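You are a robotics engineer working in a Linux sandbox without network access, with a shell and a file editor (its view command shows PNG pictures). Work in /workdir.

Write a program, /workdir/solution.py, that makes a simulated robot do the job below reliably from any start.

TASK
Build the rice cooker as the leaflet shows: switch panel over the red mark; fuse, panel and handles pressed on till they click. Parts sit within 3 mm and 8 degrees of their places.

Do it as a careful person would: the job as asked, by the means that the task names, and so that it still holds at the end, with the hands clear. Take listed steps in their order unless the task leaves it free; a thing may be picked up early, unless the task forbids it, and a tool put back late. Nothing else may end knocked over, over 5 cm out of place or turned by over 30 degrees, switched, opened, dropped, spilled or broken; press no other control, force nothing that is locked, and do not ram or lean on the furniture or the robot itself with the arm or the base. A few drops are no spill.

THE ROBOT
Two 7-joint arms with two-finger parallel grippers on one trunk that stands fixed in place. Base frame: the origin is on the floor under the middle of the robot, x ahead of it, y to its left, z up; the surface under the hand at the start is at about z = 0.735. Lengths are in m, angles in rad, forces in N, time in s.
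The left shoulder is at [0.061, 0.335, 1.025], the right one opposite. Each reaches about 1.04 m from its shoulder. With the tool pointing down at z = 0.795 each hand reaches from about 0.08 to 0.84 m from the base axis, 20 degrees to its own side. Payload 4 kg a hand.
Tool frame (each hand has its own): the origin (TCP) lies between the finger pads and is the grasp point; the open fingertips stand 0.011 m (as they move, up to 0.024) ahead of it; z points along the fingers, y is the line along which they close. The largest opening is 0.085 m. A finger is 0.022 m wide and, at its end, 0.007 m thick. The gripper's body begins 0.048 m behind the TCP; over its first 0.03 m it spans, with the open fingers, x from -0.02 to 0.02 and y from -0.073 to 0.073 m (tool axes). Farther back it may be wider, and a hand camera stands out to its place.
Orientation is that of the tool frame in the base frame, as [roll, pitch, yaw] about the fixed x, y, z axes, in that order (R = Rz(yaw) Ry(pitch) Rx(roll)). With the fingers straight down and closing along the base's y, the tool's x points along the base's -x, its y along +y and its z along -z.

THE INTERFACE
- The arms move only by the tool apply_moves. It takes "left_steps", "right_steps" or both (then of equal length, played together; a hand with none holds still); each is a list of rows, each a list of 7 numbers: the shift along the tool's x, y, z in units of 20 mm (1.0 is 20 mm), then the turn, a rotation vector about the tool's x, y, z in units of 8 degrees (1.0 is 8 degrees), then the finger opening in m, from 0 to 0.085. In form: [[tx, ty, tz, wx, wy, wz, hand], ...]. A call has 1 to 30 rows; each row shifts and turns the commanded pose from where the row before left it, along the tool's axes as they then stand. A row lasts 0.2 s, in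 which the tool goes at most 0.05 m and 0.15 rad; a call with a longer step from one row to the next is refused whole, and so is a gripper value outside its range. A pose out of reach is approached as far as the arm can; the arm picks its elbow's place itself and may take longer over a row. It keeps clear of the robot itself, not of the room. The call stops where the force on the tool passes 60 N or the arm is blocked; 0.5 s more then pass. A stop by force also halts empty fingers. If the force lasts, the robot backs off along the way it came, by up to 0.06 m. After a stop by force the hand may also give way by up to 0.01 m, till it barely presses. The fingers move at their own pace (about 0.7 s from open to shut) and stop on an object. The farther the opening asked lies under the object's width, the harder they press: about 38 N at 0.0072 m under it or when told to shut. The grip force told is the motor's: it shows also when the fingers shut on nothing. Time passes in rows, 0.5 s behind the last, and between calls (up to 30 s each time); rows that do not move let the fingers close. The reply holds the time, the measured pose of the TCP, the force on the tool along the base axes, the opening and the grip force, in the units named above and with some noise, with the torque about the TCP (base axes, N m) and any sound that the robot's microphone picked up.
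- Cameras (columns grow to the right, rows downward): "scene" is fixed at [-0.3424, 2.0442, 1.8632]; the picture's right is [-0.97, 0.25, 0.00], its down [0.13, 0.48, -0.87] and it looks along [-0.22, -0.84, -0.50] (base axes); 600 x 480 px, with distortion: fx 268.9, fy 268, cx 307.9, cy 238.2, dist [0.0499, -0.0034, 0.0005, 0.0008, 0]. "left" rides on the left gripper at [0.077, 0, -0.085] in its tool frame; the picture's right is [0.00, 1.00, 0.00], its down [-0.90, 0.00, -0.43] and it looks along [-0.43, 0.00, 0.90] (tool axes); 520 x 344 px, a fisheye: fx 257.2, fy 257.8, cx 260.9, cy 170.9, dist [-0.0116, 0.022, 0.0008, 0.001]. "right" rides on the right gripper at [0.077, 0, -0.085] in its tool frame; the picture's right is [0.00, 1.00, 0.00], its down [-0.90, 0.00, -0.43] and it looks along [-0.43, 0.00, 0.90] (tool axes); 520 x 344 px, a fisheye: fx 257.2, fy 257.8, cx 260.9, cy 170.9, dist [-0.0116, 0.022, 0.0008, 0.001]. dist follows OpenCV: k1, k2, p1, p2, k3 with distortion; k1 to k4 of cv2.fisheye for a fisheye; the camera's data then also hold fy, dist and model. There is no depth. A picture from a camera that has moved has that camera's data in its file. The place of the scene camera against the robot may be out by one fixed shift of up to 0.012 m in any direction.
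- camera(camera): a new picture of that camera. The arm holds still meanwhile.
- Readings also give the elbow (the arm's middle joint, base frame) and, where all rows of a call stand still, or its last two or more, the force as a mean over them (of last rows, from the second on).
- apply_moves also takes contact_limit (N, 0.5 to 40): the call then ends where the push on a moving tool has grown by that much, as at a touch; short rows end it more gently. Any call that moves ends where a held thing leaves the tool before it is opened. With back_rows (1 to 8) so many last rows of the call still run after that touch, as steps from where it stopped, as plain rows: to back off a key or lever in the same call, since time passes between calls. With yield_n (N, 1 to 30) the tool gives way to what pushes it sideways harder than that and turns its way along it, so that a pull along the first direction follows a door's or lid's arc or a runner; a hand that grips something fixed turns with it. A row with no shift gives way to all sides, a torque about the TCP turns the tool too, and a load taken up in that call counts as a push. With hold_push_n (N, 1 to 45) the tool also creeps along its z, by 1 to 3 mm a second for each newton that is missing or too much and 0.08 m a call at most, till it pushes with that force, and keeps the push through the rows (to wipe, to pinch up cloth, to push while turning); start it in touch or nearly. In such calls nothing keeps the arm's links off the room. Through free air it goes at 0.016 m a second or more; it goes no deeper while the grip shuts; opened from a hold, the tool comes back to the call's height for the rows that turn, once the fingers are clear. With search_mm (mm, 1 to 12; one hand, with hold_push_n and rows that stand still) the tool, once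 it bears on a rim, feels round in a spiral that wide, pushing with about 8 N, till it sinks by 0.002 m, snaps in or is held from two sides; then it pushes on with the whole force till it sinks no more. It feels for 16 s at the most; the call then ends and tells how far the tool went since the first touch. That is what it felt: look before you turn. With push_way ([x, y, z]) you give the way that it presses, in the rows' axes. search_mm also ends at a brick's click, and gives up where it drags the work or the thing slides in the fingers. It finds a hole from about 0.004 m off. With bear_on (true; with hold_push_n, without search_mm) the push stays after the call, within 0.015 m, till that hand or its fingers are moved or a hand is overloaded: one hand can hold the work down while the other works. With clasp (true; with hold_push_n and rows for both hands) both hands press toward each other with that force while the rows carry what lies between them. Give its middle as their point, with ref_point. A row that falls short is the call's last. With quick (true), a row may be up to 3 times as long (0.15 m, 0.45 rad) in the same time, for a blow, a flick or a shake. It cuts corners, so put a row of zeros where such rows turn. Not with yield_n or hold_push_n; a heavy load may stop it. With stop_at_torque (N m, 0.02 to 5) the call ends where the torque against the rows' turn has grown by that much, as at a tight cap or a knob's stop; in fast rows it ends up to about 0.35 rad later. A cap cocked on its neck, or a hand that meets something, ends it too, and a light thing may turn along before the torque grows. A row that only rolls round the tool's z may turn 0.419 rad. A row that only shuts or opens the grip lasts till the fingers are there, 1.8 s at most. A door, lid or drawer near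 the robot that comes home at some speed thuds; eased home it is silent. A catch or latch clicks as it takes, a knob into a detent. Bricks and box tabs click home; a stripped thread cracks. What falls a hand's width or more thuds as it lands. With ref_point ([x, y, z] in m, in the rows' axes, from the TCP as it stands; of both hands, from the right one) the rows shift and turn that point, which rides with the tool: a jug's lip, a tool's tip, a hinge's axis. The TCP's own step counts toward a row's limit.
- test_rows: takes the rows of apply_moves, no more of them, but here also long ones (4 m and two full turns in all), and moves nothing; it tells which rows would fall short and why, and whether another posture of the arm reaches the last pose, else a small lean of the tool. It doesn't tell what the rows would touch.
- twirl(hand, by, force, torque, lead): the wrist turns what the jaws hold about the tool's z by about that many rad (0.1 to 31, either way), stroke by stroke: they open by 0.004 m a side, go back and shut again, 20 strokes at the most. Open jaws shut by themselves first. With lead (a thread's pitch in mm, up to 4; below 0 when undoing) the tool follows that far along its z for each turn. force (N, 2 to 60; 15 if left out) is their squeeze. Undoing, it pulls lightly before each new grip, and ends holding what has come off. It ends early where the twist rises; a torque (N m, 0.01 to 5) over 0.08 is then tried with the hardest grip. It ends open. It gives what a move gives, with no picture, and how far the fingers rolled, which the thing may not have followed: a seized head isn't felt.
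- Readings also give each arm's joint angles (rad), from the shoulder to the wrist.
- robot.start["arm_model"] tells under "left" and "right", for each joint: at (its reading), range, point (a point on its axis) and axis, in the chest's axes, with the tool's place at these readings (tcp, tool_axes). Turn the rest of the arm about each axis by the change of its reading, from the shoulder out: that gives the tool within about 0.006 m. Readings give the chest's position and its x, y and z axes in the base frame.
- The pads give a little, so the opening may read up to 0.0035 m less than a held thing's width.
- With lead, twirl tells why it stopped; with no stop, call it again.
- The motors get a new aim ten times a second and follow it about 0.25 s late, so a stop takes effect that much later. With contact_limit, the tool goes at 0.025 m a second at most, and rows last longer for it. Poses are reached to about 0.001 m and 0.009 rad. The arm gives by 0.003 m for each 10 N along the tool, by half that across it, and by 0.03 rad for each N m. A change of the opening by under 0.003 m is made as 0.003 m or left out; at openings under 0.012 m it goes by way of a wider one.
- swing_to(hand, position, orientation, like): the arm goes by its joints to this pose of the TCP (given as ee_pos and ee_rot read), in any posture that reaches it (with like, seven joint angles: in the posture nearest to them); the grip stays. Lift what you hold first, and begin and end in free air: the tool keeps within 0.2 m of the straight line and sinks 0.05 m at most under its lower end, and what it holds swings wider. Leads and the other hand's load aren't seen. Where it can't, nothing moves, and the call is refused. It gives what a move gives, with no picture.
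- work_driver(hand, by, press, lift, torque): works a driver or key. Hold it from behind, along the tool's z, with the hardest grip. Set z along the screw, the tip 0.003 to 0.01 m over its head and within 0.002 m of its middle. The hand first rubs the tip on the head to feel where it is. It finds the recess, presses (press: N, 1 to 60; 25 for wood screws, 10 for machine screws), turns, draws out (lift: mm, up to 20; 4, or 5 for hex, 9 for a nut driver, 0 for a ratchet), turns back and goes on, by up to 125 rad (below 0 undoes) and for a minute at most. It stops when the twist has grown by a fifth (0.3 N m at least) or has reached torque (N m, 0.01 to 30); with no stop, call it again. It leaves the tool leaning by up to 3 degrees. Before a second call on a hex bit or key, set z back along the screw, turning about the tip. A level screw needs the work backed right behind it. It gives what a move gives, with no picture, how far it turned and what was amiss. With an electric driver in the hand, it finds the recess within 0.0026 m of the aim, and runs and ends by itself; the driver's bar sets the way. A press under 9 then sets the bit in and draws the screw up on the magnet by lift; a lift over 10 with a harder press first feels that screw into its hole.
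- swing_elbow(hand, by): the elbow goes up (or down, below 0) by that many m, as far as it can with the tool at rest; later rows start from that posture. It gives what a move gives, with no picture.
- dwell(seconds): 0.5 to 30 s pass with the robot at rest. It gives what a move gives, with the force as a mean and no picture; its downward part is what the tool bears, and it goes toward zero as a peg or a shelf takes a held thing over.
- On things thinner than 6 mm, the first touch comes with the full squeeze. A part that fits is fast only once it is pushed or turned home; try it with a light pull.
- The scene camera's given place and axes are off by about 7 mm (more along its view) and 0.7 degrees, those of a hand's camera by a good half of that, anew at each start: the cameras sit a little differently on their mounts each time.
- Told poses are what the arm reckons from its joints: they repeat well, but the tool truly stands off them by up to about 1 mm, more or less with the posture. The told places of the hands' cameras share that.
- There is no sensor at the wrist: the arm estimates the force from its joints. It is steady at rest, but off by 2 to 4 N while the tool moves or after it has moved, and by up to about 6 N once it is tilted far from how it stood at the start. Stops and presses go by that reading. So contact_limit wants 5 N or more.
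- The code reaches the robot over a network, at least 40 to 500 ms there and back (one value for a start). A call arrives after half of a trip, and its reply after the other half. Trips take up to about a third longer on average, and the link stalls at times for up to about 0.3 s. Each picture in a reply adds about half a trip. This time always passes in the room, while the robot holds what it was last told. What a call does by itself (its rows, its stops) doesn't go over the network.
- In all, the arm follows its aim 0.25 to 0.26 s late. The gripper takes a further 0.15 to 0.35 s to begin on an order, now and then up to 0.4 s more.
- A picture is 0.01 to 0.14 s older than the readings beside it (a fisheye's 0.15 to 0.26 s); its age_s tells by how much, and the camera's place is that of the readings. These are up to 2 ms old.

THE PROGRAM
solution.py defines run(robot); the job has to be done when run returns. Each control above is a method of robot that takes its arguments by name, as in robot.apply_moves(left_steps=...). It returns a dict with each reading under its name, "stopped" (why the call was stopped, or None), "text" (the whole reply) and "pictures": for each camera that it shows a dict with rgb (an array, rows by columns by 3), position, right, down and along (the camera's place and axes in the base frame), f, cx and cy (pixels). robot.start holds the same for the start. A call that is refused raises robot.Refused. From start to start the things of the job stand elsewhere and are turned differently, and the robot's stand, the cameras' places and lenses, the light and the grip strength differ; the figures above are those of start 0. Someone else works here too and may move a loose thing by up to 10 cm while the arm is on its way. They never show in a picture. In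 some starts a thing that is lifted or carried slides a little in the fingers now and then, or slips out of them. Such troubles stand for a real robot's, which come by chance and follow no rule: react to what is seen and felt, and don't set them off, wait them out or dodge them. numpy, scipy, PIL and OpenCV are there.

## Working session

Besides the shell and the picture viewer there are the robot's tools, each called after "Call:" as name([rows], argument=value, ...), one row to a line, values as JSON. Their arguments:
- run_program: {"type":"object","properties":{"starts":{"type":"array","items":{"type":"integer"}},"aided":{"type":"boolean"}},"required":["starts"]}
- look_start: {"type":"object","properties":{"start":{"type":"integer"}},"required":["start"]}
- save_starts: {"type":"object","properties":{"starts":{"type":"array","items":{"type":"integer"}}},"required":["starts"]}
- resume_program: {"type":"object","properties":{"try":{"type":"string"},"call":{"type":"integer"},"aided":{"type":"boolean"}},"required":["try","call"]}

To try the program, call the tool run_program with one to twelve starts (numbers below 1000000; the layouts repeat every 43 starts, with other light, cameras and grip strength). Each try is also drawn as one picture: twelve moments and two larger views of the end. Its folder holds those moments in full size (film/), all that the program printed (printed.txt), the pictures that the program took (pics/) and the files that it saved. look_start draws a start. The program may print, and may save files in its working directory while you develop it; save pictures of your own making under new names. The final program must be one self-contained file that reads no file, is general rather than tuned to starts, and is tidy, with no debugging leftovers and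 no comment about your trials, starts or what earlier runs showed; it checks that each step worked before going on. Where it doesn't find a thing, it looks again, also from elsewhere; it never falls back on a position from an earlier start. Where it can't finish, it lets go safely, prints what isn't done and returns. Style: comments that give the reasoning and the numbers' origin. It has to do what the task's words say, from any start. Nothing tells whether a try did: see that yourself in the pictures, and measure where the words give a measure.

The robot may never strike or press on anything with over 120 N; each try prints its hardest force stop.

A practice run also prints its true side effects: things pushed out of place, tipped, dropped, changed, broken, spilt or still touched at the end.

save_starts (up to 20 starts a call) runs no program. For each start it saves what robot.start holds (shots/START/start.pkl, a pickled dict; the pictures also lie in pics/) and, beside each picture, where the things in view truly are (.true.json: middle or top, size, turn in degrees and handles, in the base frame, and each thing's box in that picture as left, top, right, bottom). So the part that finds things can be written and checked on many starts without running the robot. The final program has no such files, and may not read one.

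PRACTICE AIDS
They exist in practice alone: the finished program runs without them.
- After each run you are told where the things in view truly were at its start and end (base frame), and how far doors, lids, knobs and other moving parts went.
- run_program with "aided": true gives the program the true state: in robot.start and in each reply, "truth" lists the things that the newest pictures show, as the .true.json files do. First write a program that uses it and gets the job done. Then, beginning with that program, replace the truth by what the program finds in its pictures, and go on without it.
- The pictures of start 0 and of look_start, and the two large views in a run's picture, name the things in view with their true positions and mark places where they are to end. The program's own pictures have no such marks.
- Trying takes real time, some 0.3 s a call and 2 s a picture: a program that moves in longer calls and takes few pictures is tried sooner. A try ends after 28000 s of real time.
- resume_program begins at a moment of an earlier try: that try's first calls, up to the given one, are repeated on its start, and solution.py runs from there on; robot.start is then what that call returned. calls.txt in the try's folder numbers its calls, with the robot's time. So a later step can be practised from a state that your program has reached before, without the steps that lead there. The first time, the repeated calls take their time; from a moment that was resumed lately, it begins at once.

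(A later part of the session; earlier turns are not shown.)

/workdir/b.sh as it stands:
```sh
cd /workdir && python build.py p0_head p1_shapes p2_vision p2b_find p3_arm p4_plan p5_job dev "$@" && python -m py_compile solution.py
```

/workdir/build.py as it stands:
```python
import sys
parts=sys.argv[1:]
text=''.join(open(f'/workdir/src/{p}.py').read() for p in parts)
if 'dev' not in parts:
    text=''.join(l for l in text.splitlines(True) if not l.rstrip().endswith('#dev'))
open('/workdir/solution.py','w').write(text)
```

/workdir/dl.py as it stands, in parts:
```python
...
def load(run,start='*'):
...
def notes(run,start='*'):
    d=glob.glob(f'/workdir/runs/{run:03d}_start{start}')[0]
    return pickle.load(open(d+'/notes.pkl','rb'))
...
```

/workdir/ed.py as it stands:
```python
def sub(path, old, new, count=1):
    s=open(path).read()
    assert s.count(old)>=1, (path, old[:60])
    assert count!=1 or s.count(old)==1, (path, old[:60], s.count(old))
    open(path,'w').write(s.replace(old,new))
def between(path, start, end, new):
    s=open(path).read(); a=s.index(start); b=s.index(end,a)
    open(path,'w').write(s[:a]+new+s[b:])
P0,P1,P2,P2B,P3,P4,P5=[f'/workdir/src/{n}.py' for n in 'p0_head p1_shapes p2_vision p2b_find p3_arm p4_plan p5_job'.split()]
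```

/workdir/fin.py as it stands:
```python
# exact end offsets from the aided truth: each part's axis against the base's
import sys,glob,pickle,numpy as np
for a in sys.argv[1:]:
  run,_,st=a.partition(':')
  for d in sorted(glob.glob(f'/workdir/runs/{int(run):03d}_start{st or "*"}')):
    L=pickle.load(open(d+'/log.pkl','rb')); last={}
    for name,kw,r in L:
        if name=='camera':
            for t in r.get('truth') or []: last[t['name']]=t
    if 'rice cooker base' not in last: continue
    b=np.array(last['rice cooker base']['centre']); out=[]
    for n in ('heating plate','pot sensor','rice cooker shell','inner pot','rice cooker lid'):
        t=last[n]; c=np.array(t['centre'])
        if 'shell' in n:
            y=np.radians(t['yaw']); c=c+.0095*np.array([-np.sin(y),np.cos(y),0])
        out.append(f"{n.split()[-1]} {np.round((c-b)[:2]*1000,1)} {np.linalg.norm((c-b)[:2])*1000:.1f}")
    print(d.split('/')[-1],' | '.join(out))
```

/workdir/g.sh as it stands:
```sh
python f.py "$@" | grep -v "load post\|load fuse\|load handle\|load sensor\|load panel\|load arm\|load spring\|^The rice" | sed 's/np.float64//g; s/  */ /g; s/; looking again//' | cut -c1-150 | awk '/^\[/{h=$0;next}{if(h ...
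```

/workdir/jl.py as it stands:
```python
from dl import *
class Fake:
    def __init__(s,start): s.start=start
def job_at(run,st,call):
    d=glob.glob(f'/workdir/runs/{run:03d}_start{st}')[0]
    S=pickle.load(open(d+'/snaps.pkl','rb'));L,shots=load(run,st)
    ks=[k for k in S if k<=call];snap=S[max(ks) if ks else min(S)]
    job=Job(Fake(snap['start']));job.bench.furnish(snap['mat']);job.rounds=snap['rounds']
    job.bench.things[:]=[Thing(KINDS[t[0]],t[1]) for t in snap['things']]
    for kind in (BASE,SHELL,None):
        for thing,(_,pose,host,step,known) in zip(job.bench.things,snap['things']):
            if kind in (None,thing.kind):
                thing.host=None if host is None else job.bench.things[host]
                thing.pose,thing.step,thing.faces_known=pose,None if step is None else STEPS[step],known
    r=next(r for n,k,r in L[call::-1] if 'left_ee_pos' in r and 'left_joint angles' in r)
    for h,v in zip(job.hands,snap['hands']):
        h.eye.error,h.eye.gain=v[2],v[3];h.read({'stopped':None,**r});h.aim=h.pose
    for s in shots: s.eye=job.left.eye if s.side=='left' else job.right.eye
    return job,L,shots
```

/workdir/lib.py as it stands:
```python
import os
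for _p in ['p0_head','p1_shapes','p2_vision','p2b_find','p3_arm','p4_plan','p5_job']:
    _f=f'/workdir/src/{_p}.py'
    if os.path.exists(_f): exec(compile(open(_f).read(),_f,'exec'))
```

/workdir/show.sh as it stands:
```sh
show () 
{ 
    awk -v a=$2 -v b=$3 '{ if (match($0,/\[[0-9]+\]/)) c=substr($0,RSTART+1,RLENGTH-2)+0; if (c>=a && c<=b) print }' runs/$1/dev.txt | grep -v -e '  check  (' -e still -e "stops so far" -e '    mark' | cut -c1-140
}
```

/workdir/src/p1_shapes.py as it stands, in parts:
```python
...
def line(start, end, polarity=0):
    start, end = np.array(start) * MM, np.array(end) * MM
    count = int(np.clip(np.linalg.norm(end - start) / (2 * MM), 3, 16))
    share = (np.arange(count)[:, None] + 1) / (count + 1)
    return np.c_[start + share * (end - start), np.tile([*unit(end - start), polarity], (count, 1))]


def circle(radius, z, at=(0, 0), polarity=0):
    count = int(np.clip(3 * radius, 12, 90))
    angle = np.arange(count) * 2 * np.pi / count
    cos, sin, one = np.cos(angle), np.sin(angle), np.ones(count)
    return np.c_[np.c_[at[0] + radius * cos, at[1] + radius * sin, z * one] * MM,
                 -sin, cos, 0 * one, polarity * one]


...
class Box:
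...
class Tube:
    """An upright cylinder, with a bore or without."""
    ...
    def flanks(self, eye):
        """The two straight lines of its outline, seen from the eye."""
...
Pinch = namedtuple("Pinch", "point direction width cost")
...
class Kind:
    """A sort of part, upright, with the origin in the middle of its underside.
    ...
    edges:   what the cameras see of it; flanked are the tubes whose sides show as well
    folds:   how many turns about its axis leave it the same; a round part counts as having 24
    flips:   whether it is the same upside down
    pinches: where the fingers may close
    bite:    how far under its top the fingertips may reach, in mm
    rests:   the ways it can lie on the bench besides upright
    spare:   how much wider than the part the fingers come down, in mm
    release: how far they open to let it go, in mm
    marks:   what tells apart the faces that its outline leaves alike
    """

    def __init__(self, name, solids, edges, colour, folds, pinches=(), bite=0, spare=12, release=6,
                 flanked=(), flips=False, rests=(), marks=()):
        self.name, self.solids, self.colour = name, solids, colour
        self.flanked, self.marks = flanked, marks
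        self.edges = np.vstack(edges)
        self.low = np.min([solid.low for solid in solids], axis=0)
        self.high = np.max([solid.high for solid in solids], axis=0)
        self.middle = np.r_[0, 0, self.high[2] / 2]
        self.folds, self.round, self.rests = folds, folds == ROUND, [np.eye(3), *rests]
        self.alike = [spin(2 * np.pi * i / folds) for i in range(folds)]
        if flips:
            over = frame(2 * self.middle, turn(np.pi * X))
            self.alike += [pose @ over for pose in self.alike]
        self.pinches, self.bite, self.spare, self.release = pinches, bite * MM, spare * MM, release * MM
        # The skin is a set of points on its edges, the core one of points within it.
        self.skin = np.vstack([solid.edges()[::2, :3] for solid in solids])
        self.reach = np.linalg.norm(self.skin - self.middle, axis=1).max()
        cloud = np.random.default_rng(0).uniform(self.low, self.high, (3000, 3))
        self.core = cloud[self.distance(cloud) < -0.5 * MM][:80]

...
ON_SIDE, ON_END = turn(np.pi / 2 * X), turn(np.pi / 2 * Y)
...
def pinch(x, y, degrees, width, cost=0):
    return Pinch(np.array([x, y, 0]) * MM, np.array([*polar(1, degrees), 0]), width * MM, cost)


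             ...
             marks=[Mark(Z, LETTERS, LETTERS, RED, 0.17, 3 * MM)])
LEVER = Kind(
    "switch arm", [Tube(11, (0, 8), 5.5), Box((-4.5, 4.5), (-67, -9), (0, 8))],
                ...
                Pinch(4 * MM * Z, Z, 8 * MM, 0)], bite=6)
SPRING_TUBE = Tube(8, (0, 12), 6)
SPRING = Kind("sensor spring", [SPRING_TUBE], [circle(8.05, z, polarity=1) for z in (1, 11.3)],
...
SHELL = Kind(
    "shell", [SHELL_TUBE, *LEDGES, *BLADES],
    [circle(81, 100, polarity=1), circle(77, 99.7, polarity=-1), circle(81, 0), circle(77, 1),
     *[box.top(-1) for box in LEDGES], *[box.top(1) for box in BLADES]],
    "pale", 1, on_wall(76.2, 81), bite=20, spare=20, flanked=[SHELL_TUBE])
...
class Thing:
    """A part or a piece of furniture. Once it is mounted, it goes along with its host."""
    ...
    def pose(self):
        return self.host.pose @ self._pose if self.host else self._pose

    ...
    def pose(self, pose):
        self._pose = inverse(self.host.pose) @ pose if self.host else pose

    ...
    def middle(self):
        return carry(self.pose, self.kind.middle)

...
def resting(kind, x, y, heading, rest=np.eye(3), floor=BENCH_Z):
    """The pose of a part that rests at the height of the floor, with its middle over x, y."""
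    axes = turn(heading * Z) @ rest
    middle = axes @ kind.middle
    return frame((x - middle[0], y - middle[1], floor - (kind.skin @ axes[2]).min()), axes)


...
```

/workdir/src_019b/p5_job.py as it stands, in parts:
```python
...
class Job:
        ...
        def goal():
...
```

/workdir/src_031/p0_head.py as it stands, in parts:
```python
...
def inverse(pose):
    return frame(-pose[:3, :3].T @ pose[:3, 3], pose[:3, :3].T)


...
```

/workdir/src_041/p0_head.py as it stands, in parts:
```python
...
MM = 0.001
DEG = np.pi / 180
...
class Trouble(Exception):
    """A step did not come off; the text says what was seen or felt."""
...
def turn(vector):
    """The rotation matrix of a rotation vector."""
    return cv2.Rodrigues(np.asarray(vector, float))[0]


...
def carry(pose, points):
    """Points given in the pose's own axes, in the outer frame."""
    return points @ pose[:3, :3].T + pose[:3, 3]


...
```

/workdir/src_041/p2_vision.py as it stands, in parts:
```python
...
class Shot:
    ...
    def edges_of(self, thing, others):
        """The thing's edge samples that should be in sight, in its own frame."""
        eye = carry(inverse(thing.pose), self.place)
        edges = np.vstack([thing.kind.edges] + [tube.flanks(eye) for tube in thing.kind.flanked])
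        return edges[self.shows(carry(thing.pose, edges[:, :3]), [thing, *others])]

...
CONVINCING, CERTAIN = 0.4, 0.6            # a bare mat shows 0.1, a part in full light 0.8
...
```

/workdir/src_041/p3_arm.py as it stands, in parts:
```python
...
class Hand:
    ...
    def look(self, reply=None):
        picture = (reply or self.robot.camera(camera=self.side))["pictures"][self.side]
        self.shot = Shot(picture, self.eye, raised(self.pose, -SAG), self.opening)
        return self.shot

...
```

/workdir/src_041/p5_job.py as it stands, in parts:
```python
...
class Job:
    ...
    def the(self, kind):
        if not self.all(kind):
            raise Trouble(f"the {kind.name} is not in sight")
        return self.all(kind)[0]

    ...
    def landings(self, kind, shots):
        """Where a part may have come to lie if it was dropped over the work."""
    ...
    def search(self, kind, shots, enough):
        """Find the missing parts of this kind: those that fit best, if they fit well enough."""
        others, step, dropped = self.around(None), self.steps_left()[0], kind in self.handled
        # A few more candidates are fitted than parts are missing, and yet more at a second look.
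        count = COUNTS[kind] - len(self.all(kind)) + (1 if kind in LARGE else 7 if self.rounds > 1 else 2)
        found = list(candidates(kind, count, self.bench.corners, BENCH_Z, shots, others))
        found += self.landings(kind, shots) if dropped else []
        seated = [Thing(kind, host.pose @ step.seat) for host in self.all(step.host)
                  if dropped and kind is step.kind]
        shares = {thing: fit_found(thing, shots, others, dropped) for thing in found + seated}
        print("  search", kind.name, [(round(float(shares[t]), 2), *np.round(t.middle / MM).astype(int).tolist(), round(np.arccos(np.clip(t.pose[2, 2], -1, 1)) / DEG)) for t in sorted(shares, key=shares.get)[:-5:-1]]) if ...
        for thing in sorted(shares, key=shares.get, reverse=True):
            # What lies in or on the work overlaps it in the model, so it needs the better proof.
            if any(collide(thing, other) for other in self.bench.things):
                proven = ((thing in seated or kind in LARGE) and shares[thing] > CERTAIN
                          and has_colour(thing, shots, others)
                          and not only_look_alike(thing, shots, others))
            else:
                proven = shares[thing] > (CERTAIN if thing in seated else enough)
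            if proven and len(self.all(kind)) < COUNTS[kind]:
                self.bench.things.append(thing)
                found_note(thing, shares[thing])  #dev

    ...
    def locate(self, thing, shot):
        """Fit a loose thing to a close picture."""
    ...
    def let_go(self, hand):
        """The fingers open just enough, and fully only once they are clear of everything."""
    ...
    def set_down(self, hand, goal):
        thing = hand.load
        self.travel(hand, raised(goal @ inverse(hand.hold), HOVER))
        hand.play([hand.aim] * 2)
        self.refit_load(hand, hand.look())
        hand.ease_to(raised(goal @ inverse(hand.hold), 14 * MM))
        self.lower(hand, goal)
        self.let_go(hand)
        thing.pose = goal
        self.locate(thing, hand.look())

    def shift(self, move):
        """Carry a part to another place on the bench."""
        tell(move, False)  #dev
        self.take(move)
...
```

```bash
cd /workdir && cat > e33.py <<'EOF'
from ed import *
sub(P1, '''    marks:   what tells apart the faces that its outline leaves alike
''', '''    marks:   what tells apart the faces that its outline leaves alike
    sole:    edges of its underside that show well only when it does not lie on them
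''')
sub(P1, '''flanked=(), flips=False, rests=(), marks=()):''', '''flanked=(), flips=False, rests=(), marks=(), sole=()):''')
sub(P1, '''        self.flanked, self.marks = flanked, marks
''', '''        self.flanked, self.marks, self.sole = flanked, marks, sole
''')
between(P1, 'LEVER = Kind(', 'SPRING_TUBE =', '''LEVER_FACES = [[circle(11, z), line((-4.5, -12, z), (-4.5, -67, z)), line((-4.5, -67, z), (4.5, -67, z)),
                line((4.5, -67, z), (4.5, -12, z))] for z in (0, 8)]
LEVER = Kind(
    "switch arm", [Tube(11, (0, 8), 5.5), Box((-4.5, 4.5), (-67, -9), (0, 8))],
    [*LEVER_FACES[1], circle(6.3, 8, polarity=-1)], "pale", 1,
    [pinch(0, -28, 0, 9), pinch(0, -42, 0, 9, 1), pinch(0, -55, 0, 9, 2), Pinch(4 * MM * Z, Z, 8 * MM, 0),
     *[pinch(0, 0, angle, 22, 2.5) for angle in (0, 15, -15)]], bite=6, sole=LEVER_FACES[0])
ON_EDGE = ON_END @ turn(5.6 * DEG * Z)        # the switch arm on the rim of its hub and the tip of its bar
''')
sub(P2, '''        eye = carry(inverse(thing.pose), self.place)
        edges = np.vstack([thing.kind.edges] + [tube.flanks(eye) for tube in thing.kind.flanked])
''', '''        kind, eye = thing.kind, carry(inverse(thing.pose), self.place)
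        edges = np.vstack([kind.edges, *(tube.flanks(eye) for tube in kind.flanked),
                           *(kind.sole if thing.pose[2, 2] < 0.7 else [])])
''')
sub(P5, '''        found += self.landings(kind, shots) if dropped else []
''', '''        if dropped and kind is LEVER:                     # on its edge, it looks much the same from afar
            found += [Thing(kind, resting(kind, *flat.middle[:2], 0, flat.pose[:3, :3] @ ON_EDGE))
                      for flat in found]
        found += self.landings(kind, shots) if dropped else []
''')
EOF
python e33.py; cat > t96.py <<'EOF'
from jl import *
def trial(job,shots,a,b,off=0):
    S=[s for s in shots if a<=s.call+off<=b]
    job.bench.things=[t for t in job.bench.things if t.kind is not LEVER]
    job.handled={LEVER}; job.rounds=2
    job.search(LEVER,S,CERTAIN)
found_note=lambda *a:0
import lib; lib.found_note=found_note
job,L,shots=job_at(42,269,289)
L2,shots2=load(44,269)
for s in shots2: s.eye=job.left.eye if s.side=='left' else job.right.eye
print('edge')
trial(job,shots,268,289);trial(job,shots,290,309);trial(job,shots,310,329)
sh=job.the(SHELL); sh.pose=[n for n in notes(44,269) if n[2]=='shell'][-1][3]
for a,b in((375,396),(397,417),(424,444),(445,464)): trial(job,shots2,a,b,289)
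print('flat')
for a,b in((340,361),(571,595)): trial(job,shots2,a,b,289)
for st in range(268,278):
    job,L,shots=job_at(42,st,20); print(np.round(job.the(LEVER).middle*1000),end=''); trial(job,shots,0,24)
EOF
python t96.py
```

```text
edge
  search switch arm [(0.74, 736, 10, 746, 90), (0.59, 794, 63, 739, 0), (0.59, 786, 57, 746, 90), (0.57, 776, 49, 746, 90)]
  search switch arm [(0.9, 738, 10, 746, 90), (0.78, 780, 49, 746, 90), (0.72, 738, 9, 744, 81), (0.69, 789, 57, 746, 90)]
  search switch arm [(0.78, 737, 10, 746, 90), (0.68, 777, 48, 746, 90), (0.65, 788, 57, 746, 90), (0.6, 794, 63, 739, 0)]
  search switch arm [(0.83, 637, 36, 746, 90), (0.75, 663, -14, 746, 90), (0.57, 638, 37, 739, 0), (0.47, 668, -20, 739, 0)]
  search switch arm [(0.83, 637, 35, 744, 92), (0.8, 637, 36, 746, 90), (0.73, 664, -13, 746, 90), (0.56, 673, -28, 746, 90)]
  search switch arm [(0.88, 637, 36, 746, 90), (0.64, 664, -17, 746, 90), (0.51, 637, 36, 739, 0), (0.43, 673, -28, 739, 0)]
  search switch arm [(0.83, 637, 35, 744, 92), (0.79, 638, 35, 746, 90), (0.74, 665, -13, 746, 90), (0.7, 552, 105, 749, 176)]
flat
  search switch arm [(0.83, 680, 76, 739, 0), (0.5, 736, 72, 739, 0), (0.49, 680, 76, 746, 90), (0.46, 751, 73, 739, 0)]
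  search switch arm [(0.89, 676, 69, 738, 2), (0.89, 676, 69, 739, 0), (0.55, 677, 69, 746, 90), (0.5, 705, 21, 746, 90)]
[ 352. -119.  739.]  search switch arm [(0.91, 352, -119, 739, 0), (0.65, 354, -119, 746, 90), (0.6, 406, -103, 746, 90), (0.55, 407, -103, 739, 0)]
[730.  -4. 739.]  search switch arm [(0.92, 730, -4, 739, 0), (0.68, 728, -7, 746, 90), (0.58, 758, -54, 746, 90), (0.53, 759, -52, 739, 0)]
[ 637. -291.  739.]  search switch arm [(0.81, 637, -291, 738, 3), (0.8, 637, -291, 739, 0), (0.58, 637, -289, 746, 90), (0.52, 582, -279, 746, 90)]
[ 598. -311.  739.]  search switch arm [(0.81, 598, -311, 739, 0), (0.49, 599, -311, 746, 90), (0.46, 634, -355, 746, 90), (0.44, 633, -356, 739, 0)]
[ 482. -197.  739.]  search switch arm [(0.75, 482, -197, 739, 0), (0.54, 481, -254, 746, 90), (0.51, 482, -197, 746, 90), (0.45, 481, -269, 746, 90)]
[ 485. -226.  739.]  search switch arm [(0.94, 485, -226, 739, 0), (0.57, 485, -227, 746, 90), (0.52, 482, -282, 739, 0), (0.5, 480, -283, 746, 90)]
[ 492. -178.  739.]  search switch arm [(0.91, 492, -178, 739, 0), (0.57, 487, -235, 746, 90), (0.55, 492, -178, 746, 90), (0.49, 488, -251, 739, 0)]
[ 461. -210.  739.]  search switch arm [(0.81, 461, -210, 739, 0), (0.5, 461, -210, 746, 90), (0.5, 476, -216, 746, 90), (0.49, 517, -202, 739, 0)]
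[ 383. -251.  739.]  search switch arm [(0.93, 383, -251, 739, 0), (0.69, 382, -251, 746, 90), (0.58, 332, -227, 739, 0), (0.57, 332, -227, 746, 90)]
[ 543. -328.  739.]  search switch arm [(0.93, 543, -328, 739, 0), (0.7, 543, -329, 746, 90), (0.59, 599, -322, 746, 90), (0.54, 599, -322, 739, 0)]
```

```bash
cd /workdir && cat > e34.py <<'EOF'
from ed import *
sub(P5, '''        self.let_go(hand)
        thing.pose = goal
        self.locate(thing, hand.look())
''', '''        self.let_go(hand)
        if np.abs(goal[2, :3]).max() < np.cos(20 * DEG):
            self.bench.things.remove(thing)
            raise Trouble(f"the {thing.kind.name} had to be toppled")
        thing.pose = goal
        self.locate(thing, hand.look())
''')
EOF
python e34.py; sh b.sh; awk 'length>108 && !/#dev/' src/p*.py; sh g.sh 42 | grep -v "^ centre\|faces True" | grep -v "^\[\|^ \[" | head -70
```

```text
===== 042_start268
the fingers did not close on the thermal fuse
 search thermal fuse [(0.92, 774, -218, 741, 90), (0.71, 773, -217, 743, 0), (0.52, 769, -218, 748, 90), (0.41, 793, -222, 741, 90)]
 found thermal fuse 0.92 [ 774. -218. 741.] [0. 1. 0.]
 shove right 0
 shove right 0
===== 042_start269
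the fingers met something over the thermal fuse
 still thermal fuse [ 0.21 336. ]
 search thermal fuse [(0.93, 731, -72, 741, 90), (0.68, 730, -72, 743, 0), (0.41, 729, -77, 748, 90), (0.36, 428, -121, 741, 90)]
 found thermal fuse 0.93 [731. -72. 741.] [0. 1. 0.]
 lower 4.5 True
 slide 2
 lower 7.7 True
 lower 7.5 True
 lower 7.6 True
 lower 4.4 True
 trial [0. 0.9]
the switch arm has slipped out of the fingers
 search switch arm [(0.78, 732, 16, 745, 81), (0.58, 794, 63, 739, 0), (0.5, 789, 58, 739, 0), (0.34, 607, 125, 758, 0)]
 found switch arm 0.78 [732. 16. 745.] [1. 0. 0.]
no grip could bring the switch arm to its seat
no grip could bring the switch arm to its seat
no grip could bring the switch arm to its seat
no grip could bring the switch arm to its seat
no grip could bring the switch arm to its seat
no grip could bring the switch arm to its seat
Not mounted: switch arm, sensor spring, heating plate, pot sensor, shell, side handle, side handle, switch panel, inner pot, lid
===== 042_start270
 lower 7.7 True
 slide 0
 lower 8.9 True
 lower 10.1 True
 lower 8.0 True
 trial [0. 0.9]
the thermal fuse has slipped out of the fingers
 search thermal fuse [(0.9, 448, -40, 743, 0), (0.71, 446, -38, 741, 90), (0.65, 452, -39, 748, 90), (0.61, 554, -178, 751, 0)]
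 found thermal fuse 0.90 [448. -40. 743.] [0. 0. 1.]
 faces False z agree 1.0 y agree 1.0
 push 27 True
 faces False z agree 1.0 y agree 1.0
 faces False z agree 1.0 y agree 1.0
 shove right 0
 shove right 0
 shove right 0
===== 042_start271
 faces False z agree 1.0 y agree 1.0
 lower 7.6 True
 slide 0
 trial [0. 0.]
 lower 9.9 True
 slide 0
 trial [0. 0.]
 shove right 0
 lower -2.3 False
 shove right 0
 shove right 0
===== 042_start272
 faces False z agree 1.0 y agree -1.0
 faces False z agree 1.0 y agree -1.0
 shove right 0
 shove right 0
 shove right 0
 shove right 0
 shove right 0
 shove right 0
===== 042_start273
 lower 8.9 True
 slide 0
 lower 7.8 True
```

Call:
run_program(starts=[278,279,280,281,282,283,284,285,286,287], aided=true)

```text
start 278: the program ran to its end; ended at 1297 s after 748 calls; force stops 0; side effects: none; picture: runs/045_start278/film.png
truly, at the start (base frame, m): rice cooker base middle [0.643, -0.086, 0.748], turned 82.0 degrees; ceramic post middle [0.524, -0.109, 0.746], turned -85.0 degrees; ceramic post middle [0.769, 0.007, 0.746], turned -171.0 degrees; ceramic post middle [0.633, -0.253, 0.746], turned -45.0 degrees; switch arm middle [0.494, -0.211, 0.739], turned 162.0 degrees; sensor spring middle [0.454, -0.049, 0.741], turned -53.0 degrees; heating plate middle [0.406, 0.179, 0.745], turned 52.0 degrees; pot sensor middle [0.355, -0.172, 0.743], turned 84.0 degrees; rice cooker shell middle [0.667, 0.163, 0.785], turned -88.0 degrees; inner pot middle [0.707, -0.374, 0.78], turned 90.0 degrees; rice cooker lid middle [0.504, -0.371, 0.756], turned -83.0 degrees; thermal fuse middle [0.774, -0.048, 0.741], turned -70.0 degrees; switch panel middle [0.558, -0.227, 0.743], turned 2.0 degrees; side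 handle middle [0.37, 0.027, 0.744], turned -81.0 degrees; side handle middle [0.467, -0.137, 0.744], turned 72.0 degrees; steel thumb nut middle [0.48, 0.313, 0.741], turned -90.0 degrees
truly, at the end (base frame, m): rice cooker base middle [0.642, -0.086, 0.748], turned 42.0 degrees; heating plate middle [0.642, -0.085, 0.764], turned 42.0 degrees; pot sensor middle [0.642, -0.085, 0.771], turned 84.0 degrees; rice cooker shell middle [0.648, -0.093, 0.801], turned 42.0 degrees; inner pot middle [0.641, -0.086, 0.818], turned 87.0 degrees; rice cooker lid middle [0.641, -0.086, 0.877], turned -85.0 degrees; switch panel middle [0.703, -0.154, 0.787], turned 42.0 degrees; side handle middle [0.572, -0.149, 0.83], turned 42.0 degrees; side handle middle [0.712, -0.023, 0.83], turned -137.0 degrees; motor end bell middle [0.525, 0.393, 0.754], turned 0.0 degrees; motor stator middle [0.525, 0.478, 0.753], turned 0.0 degrees; steel thumb nut middle [0.48, 0.313, 0.741], turned -90.0 degrees; spacer sleeve middle [0.48, 0.543, 0.741], turned -90.0 degrees; steel thumb nut middle [0.535, 0.313, 0.741], turned -90.0 degrees; front fan guard middle [0.7, 0.371, 0.754], turned 0.0 degrees; motor rotor middle [0.755, 0.508, 0.8], turned -90.0 degrees
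end 748 1296 left 0

start 279: the program ran to its end; ended at 1464 s after 732 calls; force stops 0; side effects: none; picture: runs/045_start279/film.png
truly, at the start (base frame, m): rice cooker base middle [0.714, -0.155, 0.748], turned -90.0 degrees; ceramic post middle [0.673, -0.045, 0.746], turned 158.0 degrees; ceramic post middle [0.447, -0.11, 0.746], turned -65.0 degrees; ceramic post middle [0.588, -0.081, 0.746], turned -162.0 degrees; switch arm middle [0.427, 0.01, 0.739], turned 54.0 degrees; sensor spring middle [0.535, -0.109, 0.741], turned 159.0 degrees; heating plate middle [0.628, 0.088, 0.745], turned -92.0 degrees; pot sensor middle [0.476, -0.183, 0.743], turned -51.0 degrees; rice cooker shell middle [0.801, 0.08, 0.785], turned -90.0 degrees; inner pot middle [0.799, -0.431, 0.78], turned 89.0 degrees; rice cooker lid middle [0.5, -0.418, 0.756], turned 76.0 degrees; thermal fuse middle [0.862, -0.064, 0.741], turned -161.0 degrees; switch panel middle [0.665, -0.346, 0.743], turned -54.0 degrees; side handle middle [0.572, -0.164, 0.744], turned 102.0 degrees; side handle middle [0.586, -0.234, 0.744], turned 86.0 degrees; steel thumb nut middle [0.58, 0.263, 0.741], turned -90.0 degrees
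truly, at the end (base frame, m): rice cooker base middle [0.715, -0.154, 0.748], turned -90.0 degrees; heating plate middle [0.716, -0.154, 0.764], turned -91.0 degrees; pot sensor middle [0.715, -0.154, 0.771], turned -54.0 degrees; rice cooker shell middle [0.707, -0.154, 0.801], turned -92.0 degrees; inner pot middle [0.716, -0.154, 0.818], turned 88.0 degrees; rice cooker lid middle [0.715, -0.154, 0.877], turned 60.0 degrees; switch panel middle [0.624, -0.152, 0.787], turned -90.0 degrees; side handle middle [0.718, -0.06, 0.83], turned -91.0 degrees; side handle middle [0.713, -0.249, 0.83], turned 88.0 degrees; motor end bell middle [0.625, 0.343, 0.754], turned 0.0 degrees; motor stator middle [0.625, 0.428, 0.753], turned 0.0 degrees; front fan guard middle [0.8, 0.321, 0.754], turned 0.0 degrees; motor rotor middle [0.855, 0.458, 0.8], turned -90.0 degrees; guard cap middle [0.855, 0.531, 0.742], turned -90.0 degrees
end 732 1464 left 0

start 280: the program ran to its end; ended at 1407 s after 785 calls; force stops 0; side effects: none; picture: runs/045_start280/film.png
truly, at the start (base frame, m): rice cooker base middle [0.614, -0.105, 0.748], turned -90.0 degrees; ceramic post middle [0.524, -0.24, 0.746], turned -171.0 degrees; ceramic post middle [0.531, 0.028, 0.746], turned -94.0 degrees; ceramic post middle [0.358, -0.207, 0.746], turned 34.0 degrees; switch arm middle [0.442, -0.227, 0.739], turned 167.0 degrees; sensor spring middle [0.717, 0.002, 0.741], turned 175.0 degrees; heating plate middle [0.501, 0.163, 0.745], turned 80.0 degrees; pot sensor middle [0.736, -0.127, 0.743], turned -4.0 degrees; rice cooker shell middle [0.684, 0.138, 0.785], turned -88.0 degrees; inner pot middle [0.715, -0.36, 0.78], turned -90.0 degrees; rice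 cooker lid middle [0.498, -0.398, 0.756], turned -154.0 degrees; thermal fuse middle [0.472, -0.09, 0.741], turned -67.0 degrees; switch panel middle [0.731, -0.246, 0.743], turned 156.0 degrees; side handle middle [0.409, -0.125, 0.744], turned 143.0 degrees; side handle middle [0.591, -0.237, 0.744], turned -53.0 degrees; steel thumb nut middle [0.535, 0.313, 0.741], turned -90.0 degrees
truly, at the end (base frame, m): rice cooker base middle [0.616, -0.105, 0.748], turned -90.0 degrees; heating plate middle [0.617, -0.104, 0.764], turned 30.0 degrees; rice cooker shell middle [0.607, -0.105, 0.801], turned -90.0 degrees; inner pot middle [0.617, -0.105, 0.818], turned -89.0 degrees; rice cooker lid middle [0.617, -0.105, 0.877], turned -153.0 degrees; switch panel middle [0.525, -0.105, 0.787], turned -90.0 degrees; side handle middle [0.617, -0.199, 0.83], turned 90.0 degrees; motor end bell middle [0.525, 0.393, 0.754], turned 0.0 degrees; motor stator middle [0.525, 0.478, 0.753], turned 0.0 degrees; steel thumb nut middle [0.535, 0.313, 0.741], turned -90.0 degrees; front fan guard middle [0.7, 0.371, 0.754], turned 0.0 degrees; motor rotor middle [0.755, 0.508, 0.8], turned -90.0 degrees; guard cap middle [0.755, 0.581, 0.742], turned -90.0 degrees
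end 785 1407 left 0

start 281: the program ran to its end; ended at 1455 s after 812 calls; force stops 0; side effects: none; picture: runs/045_start281/film.png
truly, at the start (base frame, m): rice cooker base middle [0.624, -0.093, 0.748], turned -97.0 degrees; ceramic post middle [0.353, -0.13, 0.746], turned 110.0 degrees; ceramic post middle [0.479, -0.009, 0.746], turned -45.0 degrees; ceramic post middle [0.507, -0.229, 0.746], turned -159.0 degrees; switch arm middle [0.436, -0.089, 0.739], turned 39.0 degrees; sensor spring middle [0.746, -0.074, 0.741], turned -125.0 degrees; heating plate middle [0.473, 0.097, 0.745], turned -8.0 degrees; pot sensor middle [0.647, -0.237, 0.743], turned -59.0 degrees; rice cooker shell middle [0.691, 0.132, 0.785], turned -85.0 degrees; inner pot middle [0.709, -0.377, 0.78], turned -92.0 degrees; rice cooker lid middle [0.504, -0.358, 0.756], turned -87.0 degrees; thermal fuse middle [0.599, -0.244, 0.741], turned -7.0 degrees; switch panel middle [0.721, -0.24, 0.743], turned 9.0 degrees; side handle middle [0.36, -0.178, 0.744], turned -57.0 degrees; side handle middle [0.419, -0.234, 0.744], turned 93.0 degrees; steel thumb nut middle [0.535, 0.313, 0.741], turned -90.0 degrees
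truly, at the end (base frame, m): rice cooker base middle [0.625, -0.093, 0.748], turned -96.0 degrees; heating plate middle [0.626, -0.093, 0.764], turned 25.0 degrees; pot sensor middle [0.625, -0.094, 0.771], turned -41.0 degrees; rice cooker shell middle [0.616, -0.093, 0.801], turned -95.0 degrees; inner pot middle [0.625, -0.093, 0.818], turned -96.0 degrees; rice cooker lid middle [0.625, -0.093, 0.877], turned -92.0 degrees; switch panel middle [0.534, -0.085, 0.787], turned -95.0 degrees; side handle middle [0.634, 0.001, 0.83], turned -95.0 degrees; motor end bell middle [0.525, 0.393, 0.754], turned 0.0 degrees; motor stator middle [0.525, 0.478, 0.753], turned 0.0 degrees; front fan guard middle [0.7, 0.371, 0.754], turned 0.0 degrees; motor rotor middle [0.755, 0.508, 0.8], turned -90.0 degrees; guard cap middle [0.755, 0.581, 0.742], turned -90.0 degrees
end 812 1455 left 0

start 282: the program ran to its end; ended at 1175 s after 718 calls; force stops 0; side effects: none; picture: runs/045_start282/film.png
truly, at the start (base frame, m): rice cooker base middle [0.657, -0.112, 0.748], turned -88.0 degrees; ceramic post middle [0.532, -0.039, 0.746], turned -34.0 degrees; ceramic post middle [0.532, 0.034, 0.746], turned 165.0 degrees; ceramic post middle [0.475, -0.237, 0.746], turned 106.0 degrees; switch arm middle [0.35, -0.065, 0.739], turned 7.0 degrees; sensor spring middle [0.745, -0.222, 0.741], turned -69.0 degrees; heating plate middle [0.451, 0.162, 0.745], turned -154.0 degrees; pot sensor middle [0.7, -0.233, 0.743], turned 159.0 degrees; rice cooker shell middle [0.688, 0.137, 0.785], turned -93.0 degrees; inner pot middle [0.715, -0.36, 0.78], turned -90.0 degrees; rice cooker lid middle [0.474, -0.392, 0.756], turned -138.0 degrees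; thermal fuse middle [0.456, -0.193, 0.741], turned 8.0 degrees; switch panel middle [0.519, -0.116, 0.743], turned -33.0 degrees; side handle middle [0.441, -0.078, 0.744], turned 99.0 degrees; side handle middle [0.444, 0.0, 0.744], turned -58.0 degrees; steel thumb nut middle [0.48, 0.313, 0.741], turned -90.0 degrees
truly, at the end (base frame, m): rice cooker base middle [0.658, -0.112, 0.748], turned -88.0 degrees; heating plate middle [0.659, -0.111, 0.764], turned 152.0 degrees; rice cooker shell middle [0.65, -0.112, 0.801], turned -88.0 degrees; inner pot middle [0.66, -0.111, 0.818], turned -87.0 degrees; rice cooker lid middle [0.66, -0.112, 0.877], turned -140.0 degrees; switch panel middle [0.568, -0.115, 0.787], turned -88.0 degrees; side handle middle [0.663, -0.206, 0.83], turned 92.0 degrees; motor end bell middle [0.525, 0.393, 0.754], turned 0.0 degrees; motor stator middle [0.525, 0.478, 0.753], turned 0.0 degrees; steel thumb nut middle [0.535, 0.313, 0.741], turned -90.0 degrees; front fan guard middle [0.7, 0.371, 0.754], turned 0.0 degrees; motor rotor middle [0.755, 0.508, 0.8], turned -90.0 degrees; guard cap middle [0.755, 0.581, 0.742], turned -90.0 degrees
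end 718 1175 left 0

start 283: the program ran to its end; ended at 1406 s after 718 calls; force stops 0; side effects: none; picture: runs/045_start283/film.png
truly, at the start (base frame, m): rice cooker base middle [0.614, -0.105, 0.748], turned -90.0 degrees; ceramic post middle [0.494, -0.023, 0.746], turned 35.0 degrees; ceramic post middle [0.779, -0.186, 0.746], turned 178.0 degrees; ceramic post middle [0.494, -0.222, 0.746], turned -125.0 degrees; switch arm middle [0.439, -0.167, 0.739], turned 24.0 degrees; sensor spring middle [0.666, 0.015, 0.741], turned -10.0 degrees; heating plate middle [0.441, 0.164, 0.745], turned 147.0 degrees; pot sensor middle [0.629, -0.23, 0.743], turned -164.0 degrees; rice cooker shell middle [0.681, 0.152, 0.785], turned -95.0 degrees; inner pot middle [0.657, -0.342, 0.78], turned 1.0 degrees; rice cooker lid middle [0.424, -0.36, 0.756], turned -9.0 degrees; thermal fuse middle [0.734, -0.103, 0.741], turned 13.0 degrees; switch panel middle [0.357, -0.088, 0.743], turned -178.0 degrees; side handle middle [0.535, 0.024, 0.744], turned 169.0 degrees; side handle middle [0.438, -0.037, 0.744], turned 152.0 degrees; steel thumb nut middle [0.535, 0.313, 0.741], turned -90.0 degrees
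truly, at the end (base frame, m): rice cooker base middle [0.615, -0.105, 0.748], turned -90.0 degrees; switch arm middle [0.588, -0.105, 0.747], turned -90.0 degrees; heating plate middle [0.616, -0.105, 0.764], turned 150.0 degrees; pot sensor middle [0.616, -0.104, 0.771], turned -162.0 degrees; rice cooker shell middle [0.607, -0.104, 0.801], turned -91.0 degrees; inner pot middle [0.616, -0.105, 0.818], turned 0.0 degrees; rice cooker lid middle [0.616, -0.105, 0.877], turned -11.0 degrees; switch panel middle [0.524, -0.103, 0.787], turned -90.0 degrees; side handle middle [0.615, -0.198, 0.83], turned 89.0 degrees; side handle middle [0.617, -0.009, 0.83], turned 89.0 degrees; motor end bell middle [0.525, 0.393, 0.754], turned 0.0 degrees; motor stator middle [0.525, 0.478, 0.753], turned 0.0 degrees; front fan guard middle [0.7, 0.371, 0.754], turned 0.0 degrees; motor rotor middle [0.755, 0.508, 0.8], turned -90.0 degrees; guard cap middle [0.755, 0.581, 0.742], turned -90.0 degrees
end 718 1406 left 0

start 284: the program ran to its end; ended at 1523 s after 824 calls; force stops 0; side effects: none; picture: runs/045_start284/film.png
truly, at the start (base frame, m): rice cooker base middle [0.614, -0.105, 0.748], turned -90.0 degrees; ceramic post middle [0.742, -0.106, 0.746], turned -14.0 degrees; ceramic post middle [0.511, 0.263, 0.746], turned -133.0 degrees; ceramic post middle [0.504, -0.025, 0.746], turned 83.0 degrees; switch arm middle [0.427, -0.134, 0.739], turned -4.0 degrees; sensor spring middle [0.484, -0.2, 0.741], turned 93.0 degrees; heating plate middle [0.521, 0.117, 0.745], turned -177.0 degrees; pot sensor middle [0.689, -0.251, 0.743], turned 89.0 degrees; rice cooker shell middle [0.701, 0.13, 0.785], turned -90.0 degrees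; inner pot middle [0.71, -0.358, 0.78], turned -92.0 degrees; rice cooker lid middle [0.53, -0.373, 0.756], turned -90.0 degrees; thermal fuse middle [0.742, -0.069, 0.741], turned 163.0 degrees; switch panel middle [0.343, -0.135, 0.743], turned -149.0 degrees; side handle middle [0.373, 0.03, 0.744], turned -155.0 degrees; side handle middle [0.637, -0.23, 0.744], turned -173.0 degrees; steel thumb nut middle [0.535, 0.313, 0.741], turned -90.0 degrees
truly, at the end (base frame, m): rice cooker base middle [0.615, -0.105, 0.748], turned -90.0 degrees; heating plate middle [0.616, -0.105, 0.764], turned 150.0 degrees; pot sensor middle [0.616, -0.106, 0.771], turned 89.0 degrees; rice cooker shell middle [0.606, -0.105, 0.801], turned -90.0 degrees; inner pot middle [0.616, -0.105, 0.818], turned -92.0 degrees; rice cooker lid middle [0.615, -0.104, 0.877], turned -89.0 degrees; switch panel middle [0.524, -0.105, 0.787], turned -89.0 degrees; side handle middle [0.615, -0.01, 0.83], turned -90.0 degrees; side handle middle [0.616, -0.199, 0.83], turned -90.0 degrees; motor end bell middle [0.525, 0.393, 0.754], turned 0.0 degrees; motor stator middle [0.525, 0.478, 0.753], turned 0.0 degrees; steel thumb nut middle [0.535, 0.313, 0.741], turned -90.0 degrees; front fan guard middle [0.7, 0.371, 0.754], turned 0.0 degrees; motor rotor middle [0.755, 0.508, 0.8], turned -90.0 degrees; guard cap middle [0.755, 0.581, 0.742], turned -90.0 degrees
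end 824 1522 left 0

start 285: the program ran to its end; ended at 1356 s after 762 calls; force stops 0; side effects: none; picture: runs/045_start285/film.png
truly, at the start (base frame, m): rice cooker base middle [0.632, -0.083, 0.748], turned 178.0 degrees; ceramic post middle [0.352, 0.07, 0.746], turned 29.0 degrees; ceramic post middle [0.496, 0.002, 0.746], turned 131.0 degrees; ceramic post middle [0.495, -0.15, 0.746], turned -149.0 degrees; switch arm middle [0.363, -0.137, 0.739], turned 166.0 degrees; sensor spring middle [0.716, -0.222, 0.741], turned -17.0 degrees; heating plate middle [0.438, 0.217, 0.745], turned -4.0 degrees; pot sensor middle [0.52, -0.298, 0.743], turned -19.0 degrees; rice cooker shell middle [0.678, 0.161, 0.785], turned -85.0 degrees; inner pot middle [0.706, -0.337, 0.78], turned -96.0 degrees; rice cooker lid middle [0.355, -0.352, 0.756], turned -15.0 degrees; thermal fuse middle [0.419, -0.21, 0.741], turned 32.0 degrees; switch panel middle [0.546, -0.232, 0.743], turned 2.0 degrees; side handle middle [0.458, -0.095, 0.744], turned 15.0 degrees; side handle middle [0.55, -0.357, 0.744], turned -129.0 degrees; steel thumb nut middle [0.48, 0.313, 0.741], turned -90.0 degrees
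truly, at the end (base frame, m): rice cooker base middle [0.633, -0.083, 0.748], turned 178.0 degrees; heating plate middle [0.633, -0.084, 0.764], turned -61.0 degrees; rice cooker shell middle [0.633, -0.075, 0.801], turned 178.0 degrees; inner pot middle [0.633, -0.084, 0.818], turned -97.0 degrees; rice cooker lid middle [0.633, -0.083, 0.877], turned 43.0 degrees; switch panel middle [0.636, 0.008, 0.787], turned 179.0 degrees; side handle middle [0.539, -0.081, 0.83], turned -2.0 degrees; motor end bell middle [0.525, 0.393, 0.754], turned 0.0 degrees; motor stator middle [0.525, 0.478, 0.753], turned 0.0 degrees; front fan guard middle [0.7, 0.371, 0.754], turned 0.0 degrees; motor rotor middle [0.755, 0.508, 0.8], turned -90.0 degrees; guard cap middle [0.755, 0.581, 0.742], turned -90.0 degrees
end 762 1356 left 0

start 286: the program ran to its end; ended at 433 s after 231 calls; force stops 0; side effects: none; picture: runs/045_start286/film.png
truly, at the start (base frame, m): rice cooker base middle [0.606, -0.121, 0.748], turned -90.0 degrees; ceramic post middle [0.525, 0.065, 0.746], turned 121.0 degrees; ceramic post middle [0.519, 0.024, 0.746], turned 53.0 degrees; ceramic post middle [0.381, -0.17, 0.746], turned -124.0 degrees; switch arm middle [0.739, -0.17, 0.739], turned 162.0 degrees; sensor spring middle [0.61, -0.003, 0.741], turned 96.0 degrees; heating plate middle [0.404, 0.209, 0.745], turned 69.0 degrees; pot sensor middle [0.759, -0.26, 0.743], turned 166.0 degrees; rice cooker shell middle [0.691, 0.131, 0.785], turned -91.0 degrees; inner pot middle [0.622, -0.353, 0.78], turned -98.0 degrees; rice cooker lid middle [0.333, -0.279, 0.756], turned 4.0 degrees; thermal fuse middle [0.513, 0.122, 0.741], turned -9.0 degrees;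 switch panel middle [0.818, -0.386, 0.743], turned -29.0 degrees; side handle middle [0.399, 0.02, 0.744], turned -155.0 degrees; side handle middle [0.476, -0.147, 0.744], turned -174.0 degrees; steel thumb nut middle [0.48, 0.313, 0.741], turned -90.0 degrees
truly, at the end (base frame, m): rice cooker base middle [0.606, -0.122, 0.748], turned -90.0 degrees; ceramic post middle [0.649, -0.121, 0.754], turned 53.0 degrees; switch arm middle [0.768, -0.137, 0.739], turned -169.0 degrees; sensor spring middle [0.61, -0.003, 0.741], turned 96.0 degrees; heating plate middle [0.404, 0.209, 0.745], turned 69.0 degrees; rice cooker shell middle [0.691, 0.131, 0.785], turned -91.0 degrees; inner pot middle [0.622, -0.353, 0.78], turned -98.0 degrees; rice cooker lid middle [0.333, -0.279, 0.756], turned 4.0 degrees; thermal fuse middle [0.629, -0.16, 0.751], turned 90.0 degrees; switch panel middle [0.818, -0.386, 0.743], turned -29.0 degrees; side handle middle [0.399, 0.02, 0.744], turned -155.0 degrees; side handle middle [0.476, -0.147, 0.744], turned -174.0 degrees; motor end bell middle [0.525, 0.393, 0.754], turned 0.0 degrees; motor stator middle [0.525, 0.478, 0.753], turned 0.0 degrees; steel thumb nut middle [0.48, 0.313, 0.741], turned -90.0 degrees; spacer sleeve middle [0.48, 0.543, 0.741], turned -90.0 degrees
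end 231 433 left 10

start 287: the program ran to its end; ended at 1280 s after 752 calls; force stops 0; side effects: none; picture: runs/045_start287/film.png
truly, at the start (base frame, m): rice cooker base middle [0.618, -0.103, 0.748], turned -2.0 degrees; ceramic post middle [0.428, -0.089, 0.746], turned 98.0 degrees; ceramic post middle [0.436, -0.124, 0.746], turned -29.0 degrees; ceramic post middle [0.433, -0.234, 0.746], turned 165.0 degrees; switch arm middle [0.476, -0.183, 0.739], turned 0.0 degrees; sensor spring middle [0.547, 0.057, 0.741], turned -51.0 degrees; heating plate middle [0.448, 0.167, 0.745], turned -165.0 degrees; pot sensor middle [0.498, 0.057, 0.743], turned -78.0 degrees; rice cooker shell middle [0.701, 0.13, 0.785], turned -90.0 degrees; inner pot middle [0.7, -0.381, 0.78], turned -90.0 degrees; rice cooker lid middle [0.486, -0.385, 0.756], turned -134.0 degrees; thermal fuse middle [0.738, -0.014, 0.741], turned 27.0 degrees; switch panel middle [0.363, -0.123, 0.743], turned -82.0 degrees; side handle middle [0.482, -0.056, 0.744], turned -36.0 degrees; side handle middle [0.66, -0.23, 0.744], turned -97.0 degrees; steel thumb nut middle [0.48, 0.313, 0.741], turned -90.0 degrees
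truly, at the end (base frame, m): rice cooker base middle [0.619, -0.1, 0.748], turned -2.0 degrees; rice cooker shell middle [0.618, -0.109, 0.801], turned -1.0 degrees; inner pot middle [0.618, -0.1, 0.818], turned -91.0 degrees; rice cooker lid middle [0.617, -0.1, 0.877], turned -134.0 degrees; switch panel middle [0.616, -0.191, 0.787], turned -1.0 degrees; side handle middle [0.524, -0.098, 0.83], turned -1.0 degrees; motor end bell middle [0.525, 0.393, 0.754], turned 0.0 degrees; motor stator middle [0.525, 0.478, 0.753], turned 0.0 degrees; front fan guard middle [0.7, 0.371, 0.754], turned 0.0 degrees; motor rotor middle [0.755, 0.508, 0.8], turned -90.0 degrees; guard cap middle [0.755, 0.581, 0.742], turned -90.0 degrees
end 752 1280 left 0
```

```bash
cd /workdir && python fin.py 45 | cut -c1-140; . ./show.sh; show 045_start286 170 240; tail -30 runs/045_start286/dev.txt | cut -c1-160 | tail -12
```

```text
045_start278 plate [0. 1.] 1.0 | sensor [0. 1.] 1.0 | shell [-0.4  0.1] 0.4 | pot [-1.  0.] 1.0 | lid [-1.  0.] 1.0
045_start279 plate [1. 0.] 1.0 | sensor [0. 0.] 0.0 | shell [ 1.5 -0.3] 1.5 | pot [1. 0.] 1.0 | lid [0. 0.] 0.0
045_start280 plate [1. 1.] 1.4 | sensor [1. 0.] 1.0 | shell [0.5 0. ] 0.5 | pot [1. 0.] 1.0 | lid [1. 0.] 1.0
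045_start281 plate [1. 0.] 1.0 | sensor [ 0. -1.] 1.0 | shell [ 0.5 -0.8] 0.9 | pot [0. 0.] 0.0 | lid [0. 0.] 0.0
045_start282 plate [1. 1.] 1.4 | sensor [1. 0.] 1.0 | shell [1.5 0.3] 1.5 | pot [2. 1.] 2.2 | lid [2. 0.] 2.0
045_start283 plate [1. 0.] 1.0 | sensor [1. 1.] 1.4 | shell [1.5 0.8] 1.7 | pot [1. 0.] 1.0 | lid [1. 0.] 1.0
045_start284 plate [1. 0.] 1.0 | sensor [ 1. -1.] 1.4 | shell [0.5 0. ] 0.5 | pot [1. 0.] 1.0 | lid [0. 1.] 1.0
045_start285 plate [ 0. -1.] 1.0 | sensor [0. 0.] 0.0 | shell [-0.3 -1.5] 1.5 | pot [ 0. -1.] 1.0 | lid [0. 0.] 0.0
045_start286 plate [-202.  331.] 387.8 | sensor [ 153. -138.] 206.0 | shell [ 94.5 252.8] 269.9 | pot [  16. -231.] 231.6 | lid [-273. -157.
045_start287 plate [-1.  0.] 1.0 | sensor [-1.  1.] 1.4 | shell [-0.8  0.5] 1.0 | pot [-1.  0.] 1.0 | lid [-2.  0.] 2.0
  [170] load fuse 0.93/43 d[0.  0.1 0. ] r[-0.   0.   0.1] | t-e [-0.2  0.2  0.7] tilt 1
  [175] load fuse 0.95/43 d[ 0.  0. -0.] r[ 0. -0.  0.] | t-e [0.3 0.4 0.6] tilt 1
  [175] host base 0.82/187 d[-0.2  0.9  0. ] r[0.  0.  0.1] | t-e [-0.8 -0.1  0. ] tilt 0
  lower 2.1 False
  push 14 False
    [180] apply_moves  {'heard': 'snap'}
  push 18 True
  push clear right [ 705. -209.  764.] [ 750. -172.  764.] [-11. -11.   0.]
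no grip could bring the switch arm to its seat; looking again
the right hand has no clear way; looking again
the right hand has no clear way; looking again
the right hand has no clear way; looking again
the right hand has no clear way; looking again
the right hand has no clear way; looking again
the right hand has no clear way; looking again
Not mounted: switch arm, sensor spring, heating plate, pot sensor, shell, side handle, side handle, switch panel, inner pot, lid
    [180] apply_moves  {'heard': 'snap'}
  push 18 True
  push clear right [ 705. -209.  764.] [ 750. -172.  764.] [-11. -11.   0.]
  check  (2)
no grip could bring the switch arm to its seat; looking again
the right hand has no clear way; looking again
the right hand has no clear way; looking again
the right hand has no clear way; looking again
the right hand has no clear way; looking again
the right hand has no clear way; looking again
the right hand has no clear way; looking again
Not mounted: switch arm, sensor spring, heating plate, pot sensor, shell, side handle, side handle, switch panel, inner pot, lid
```

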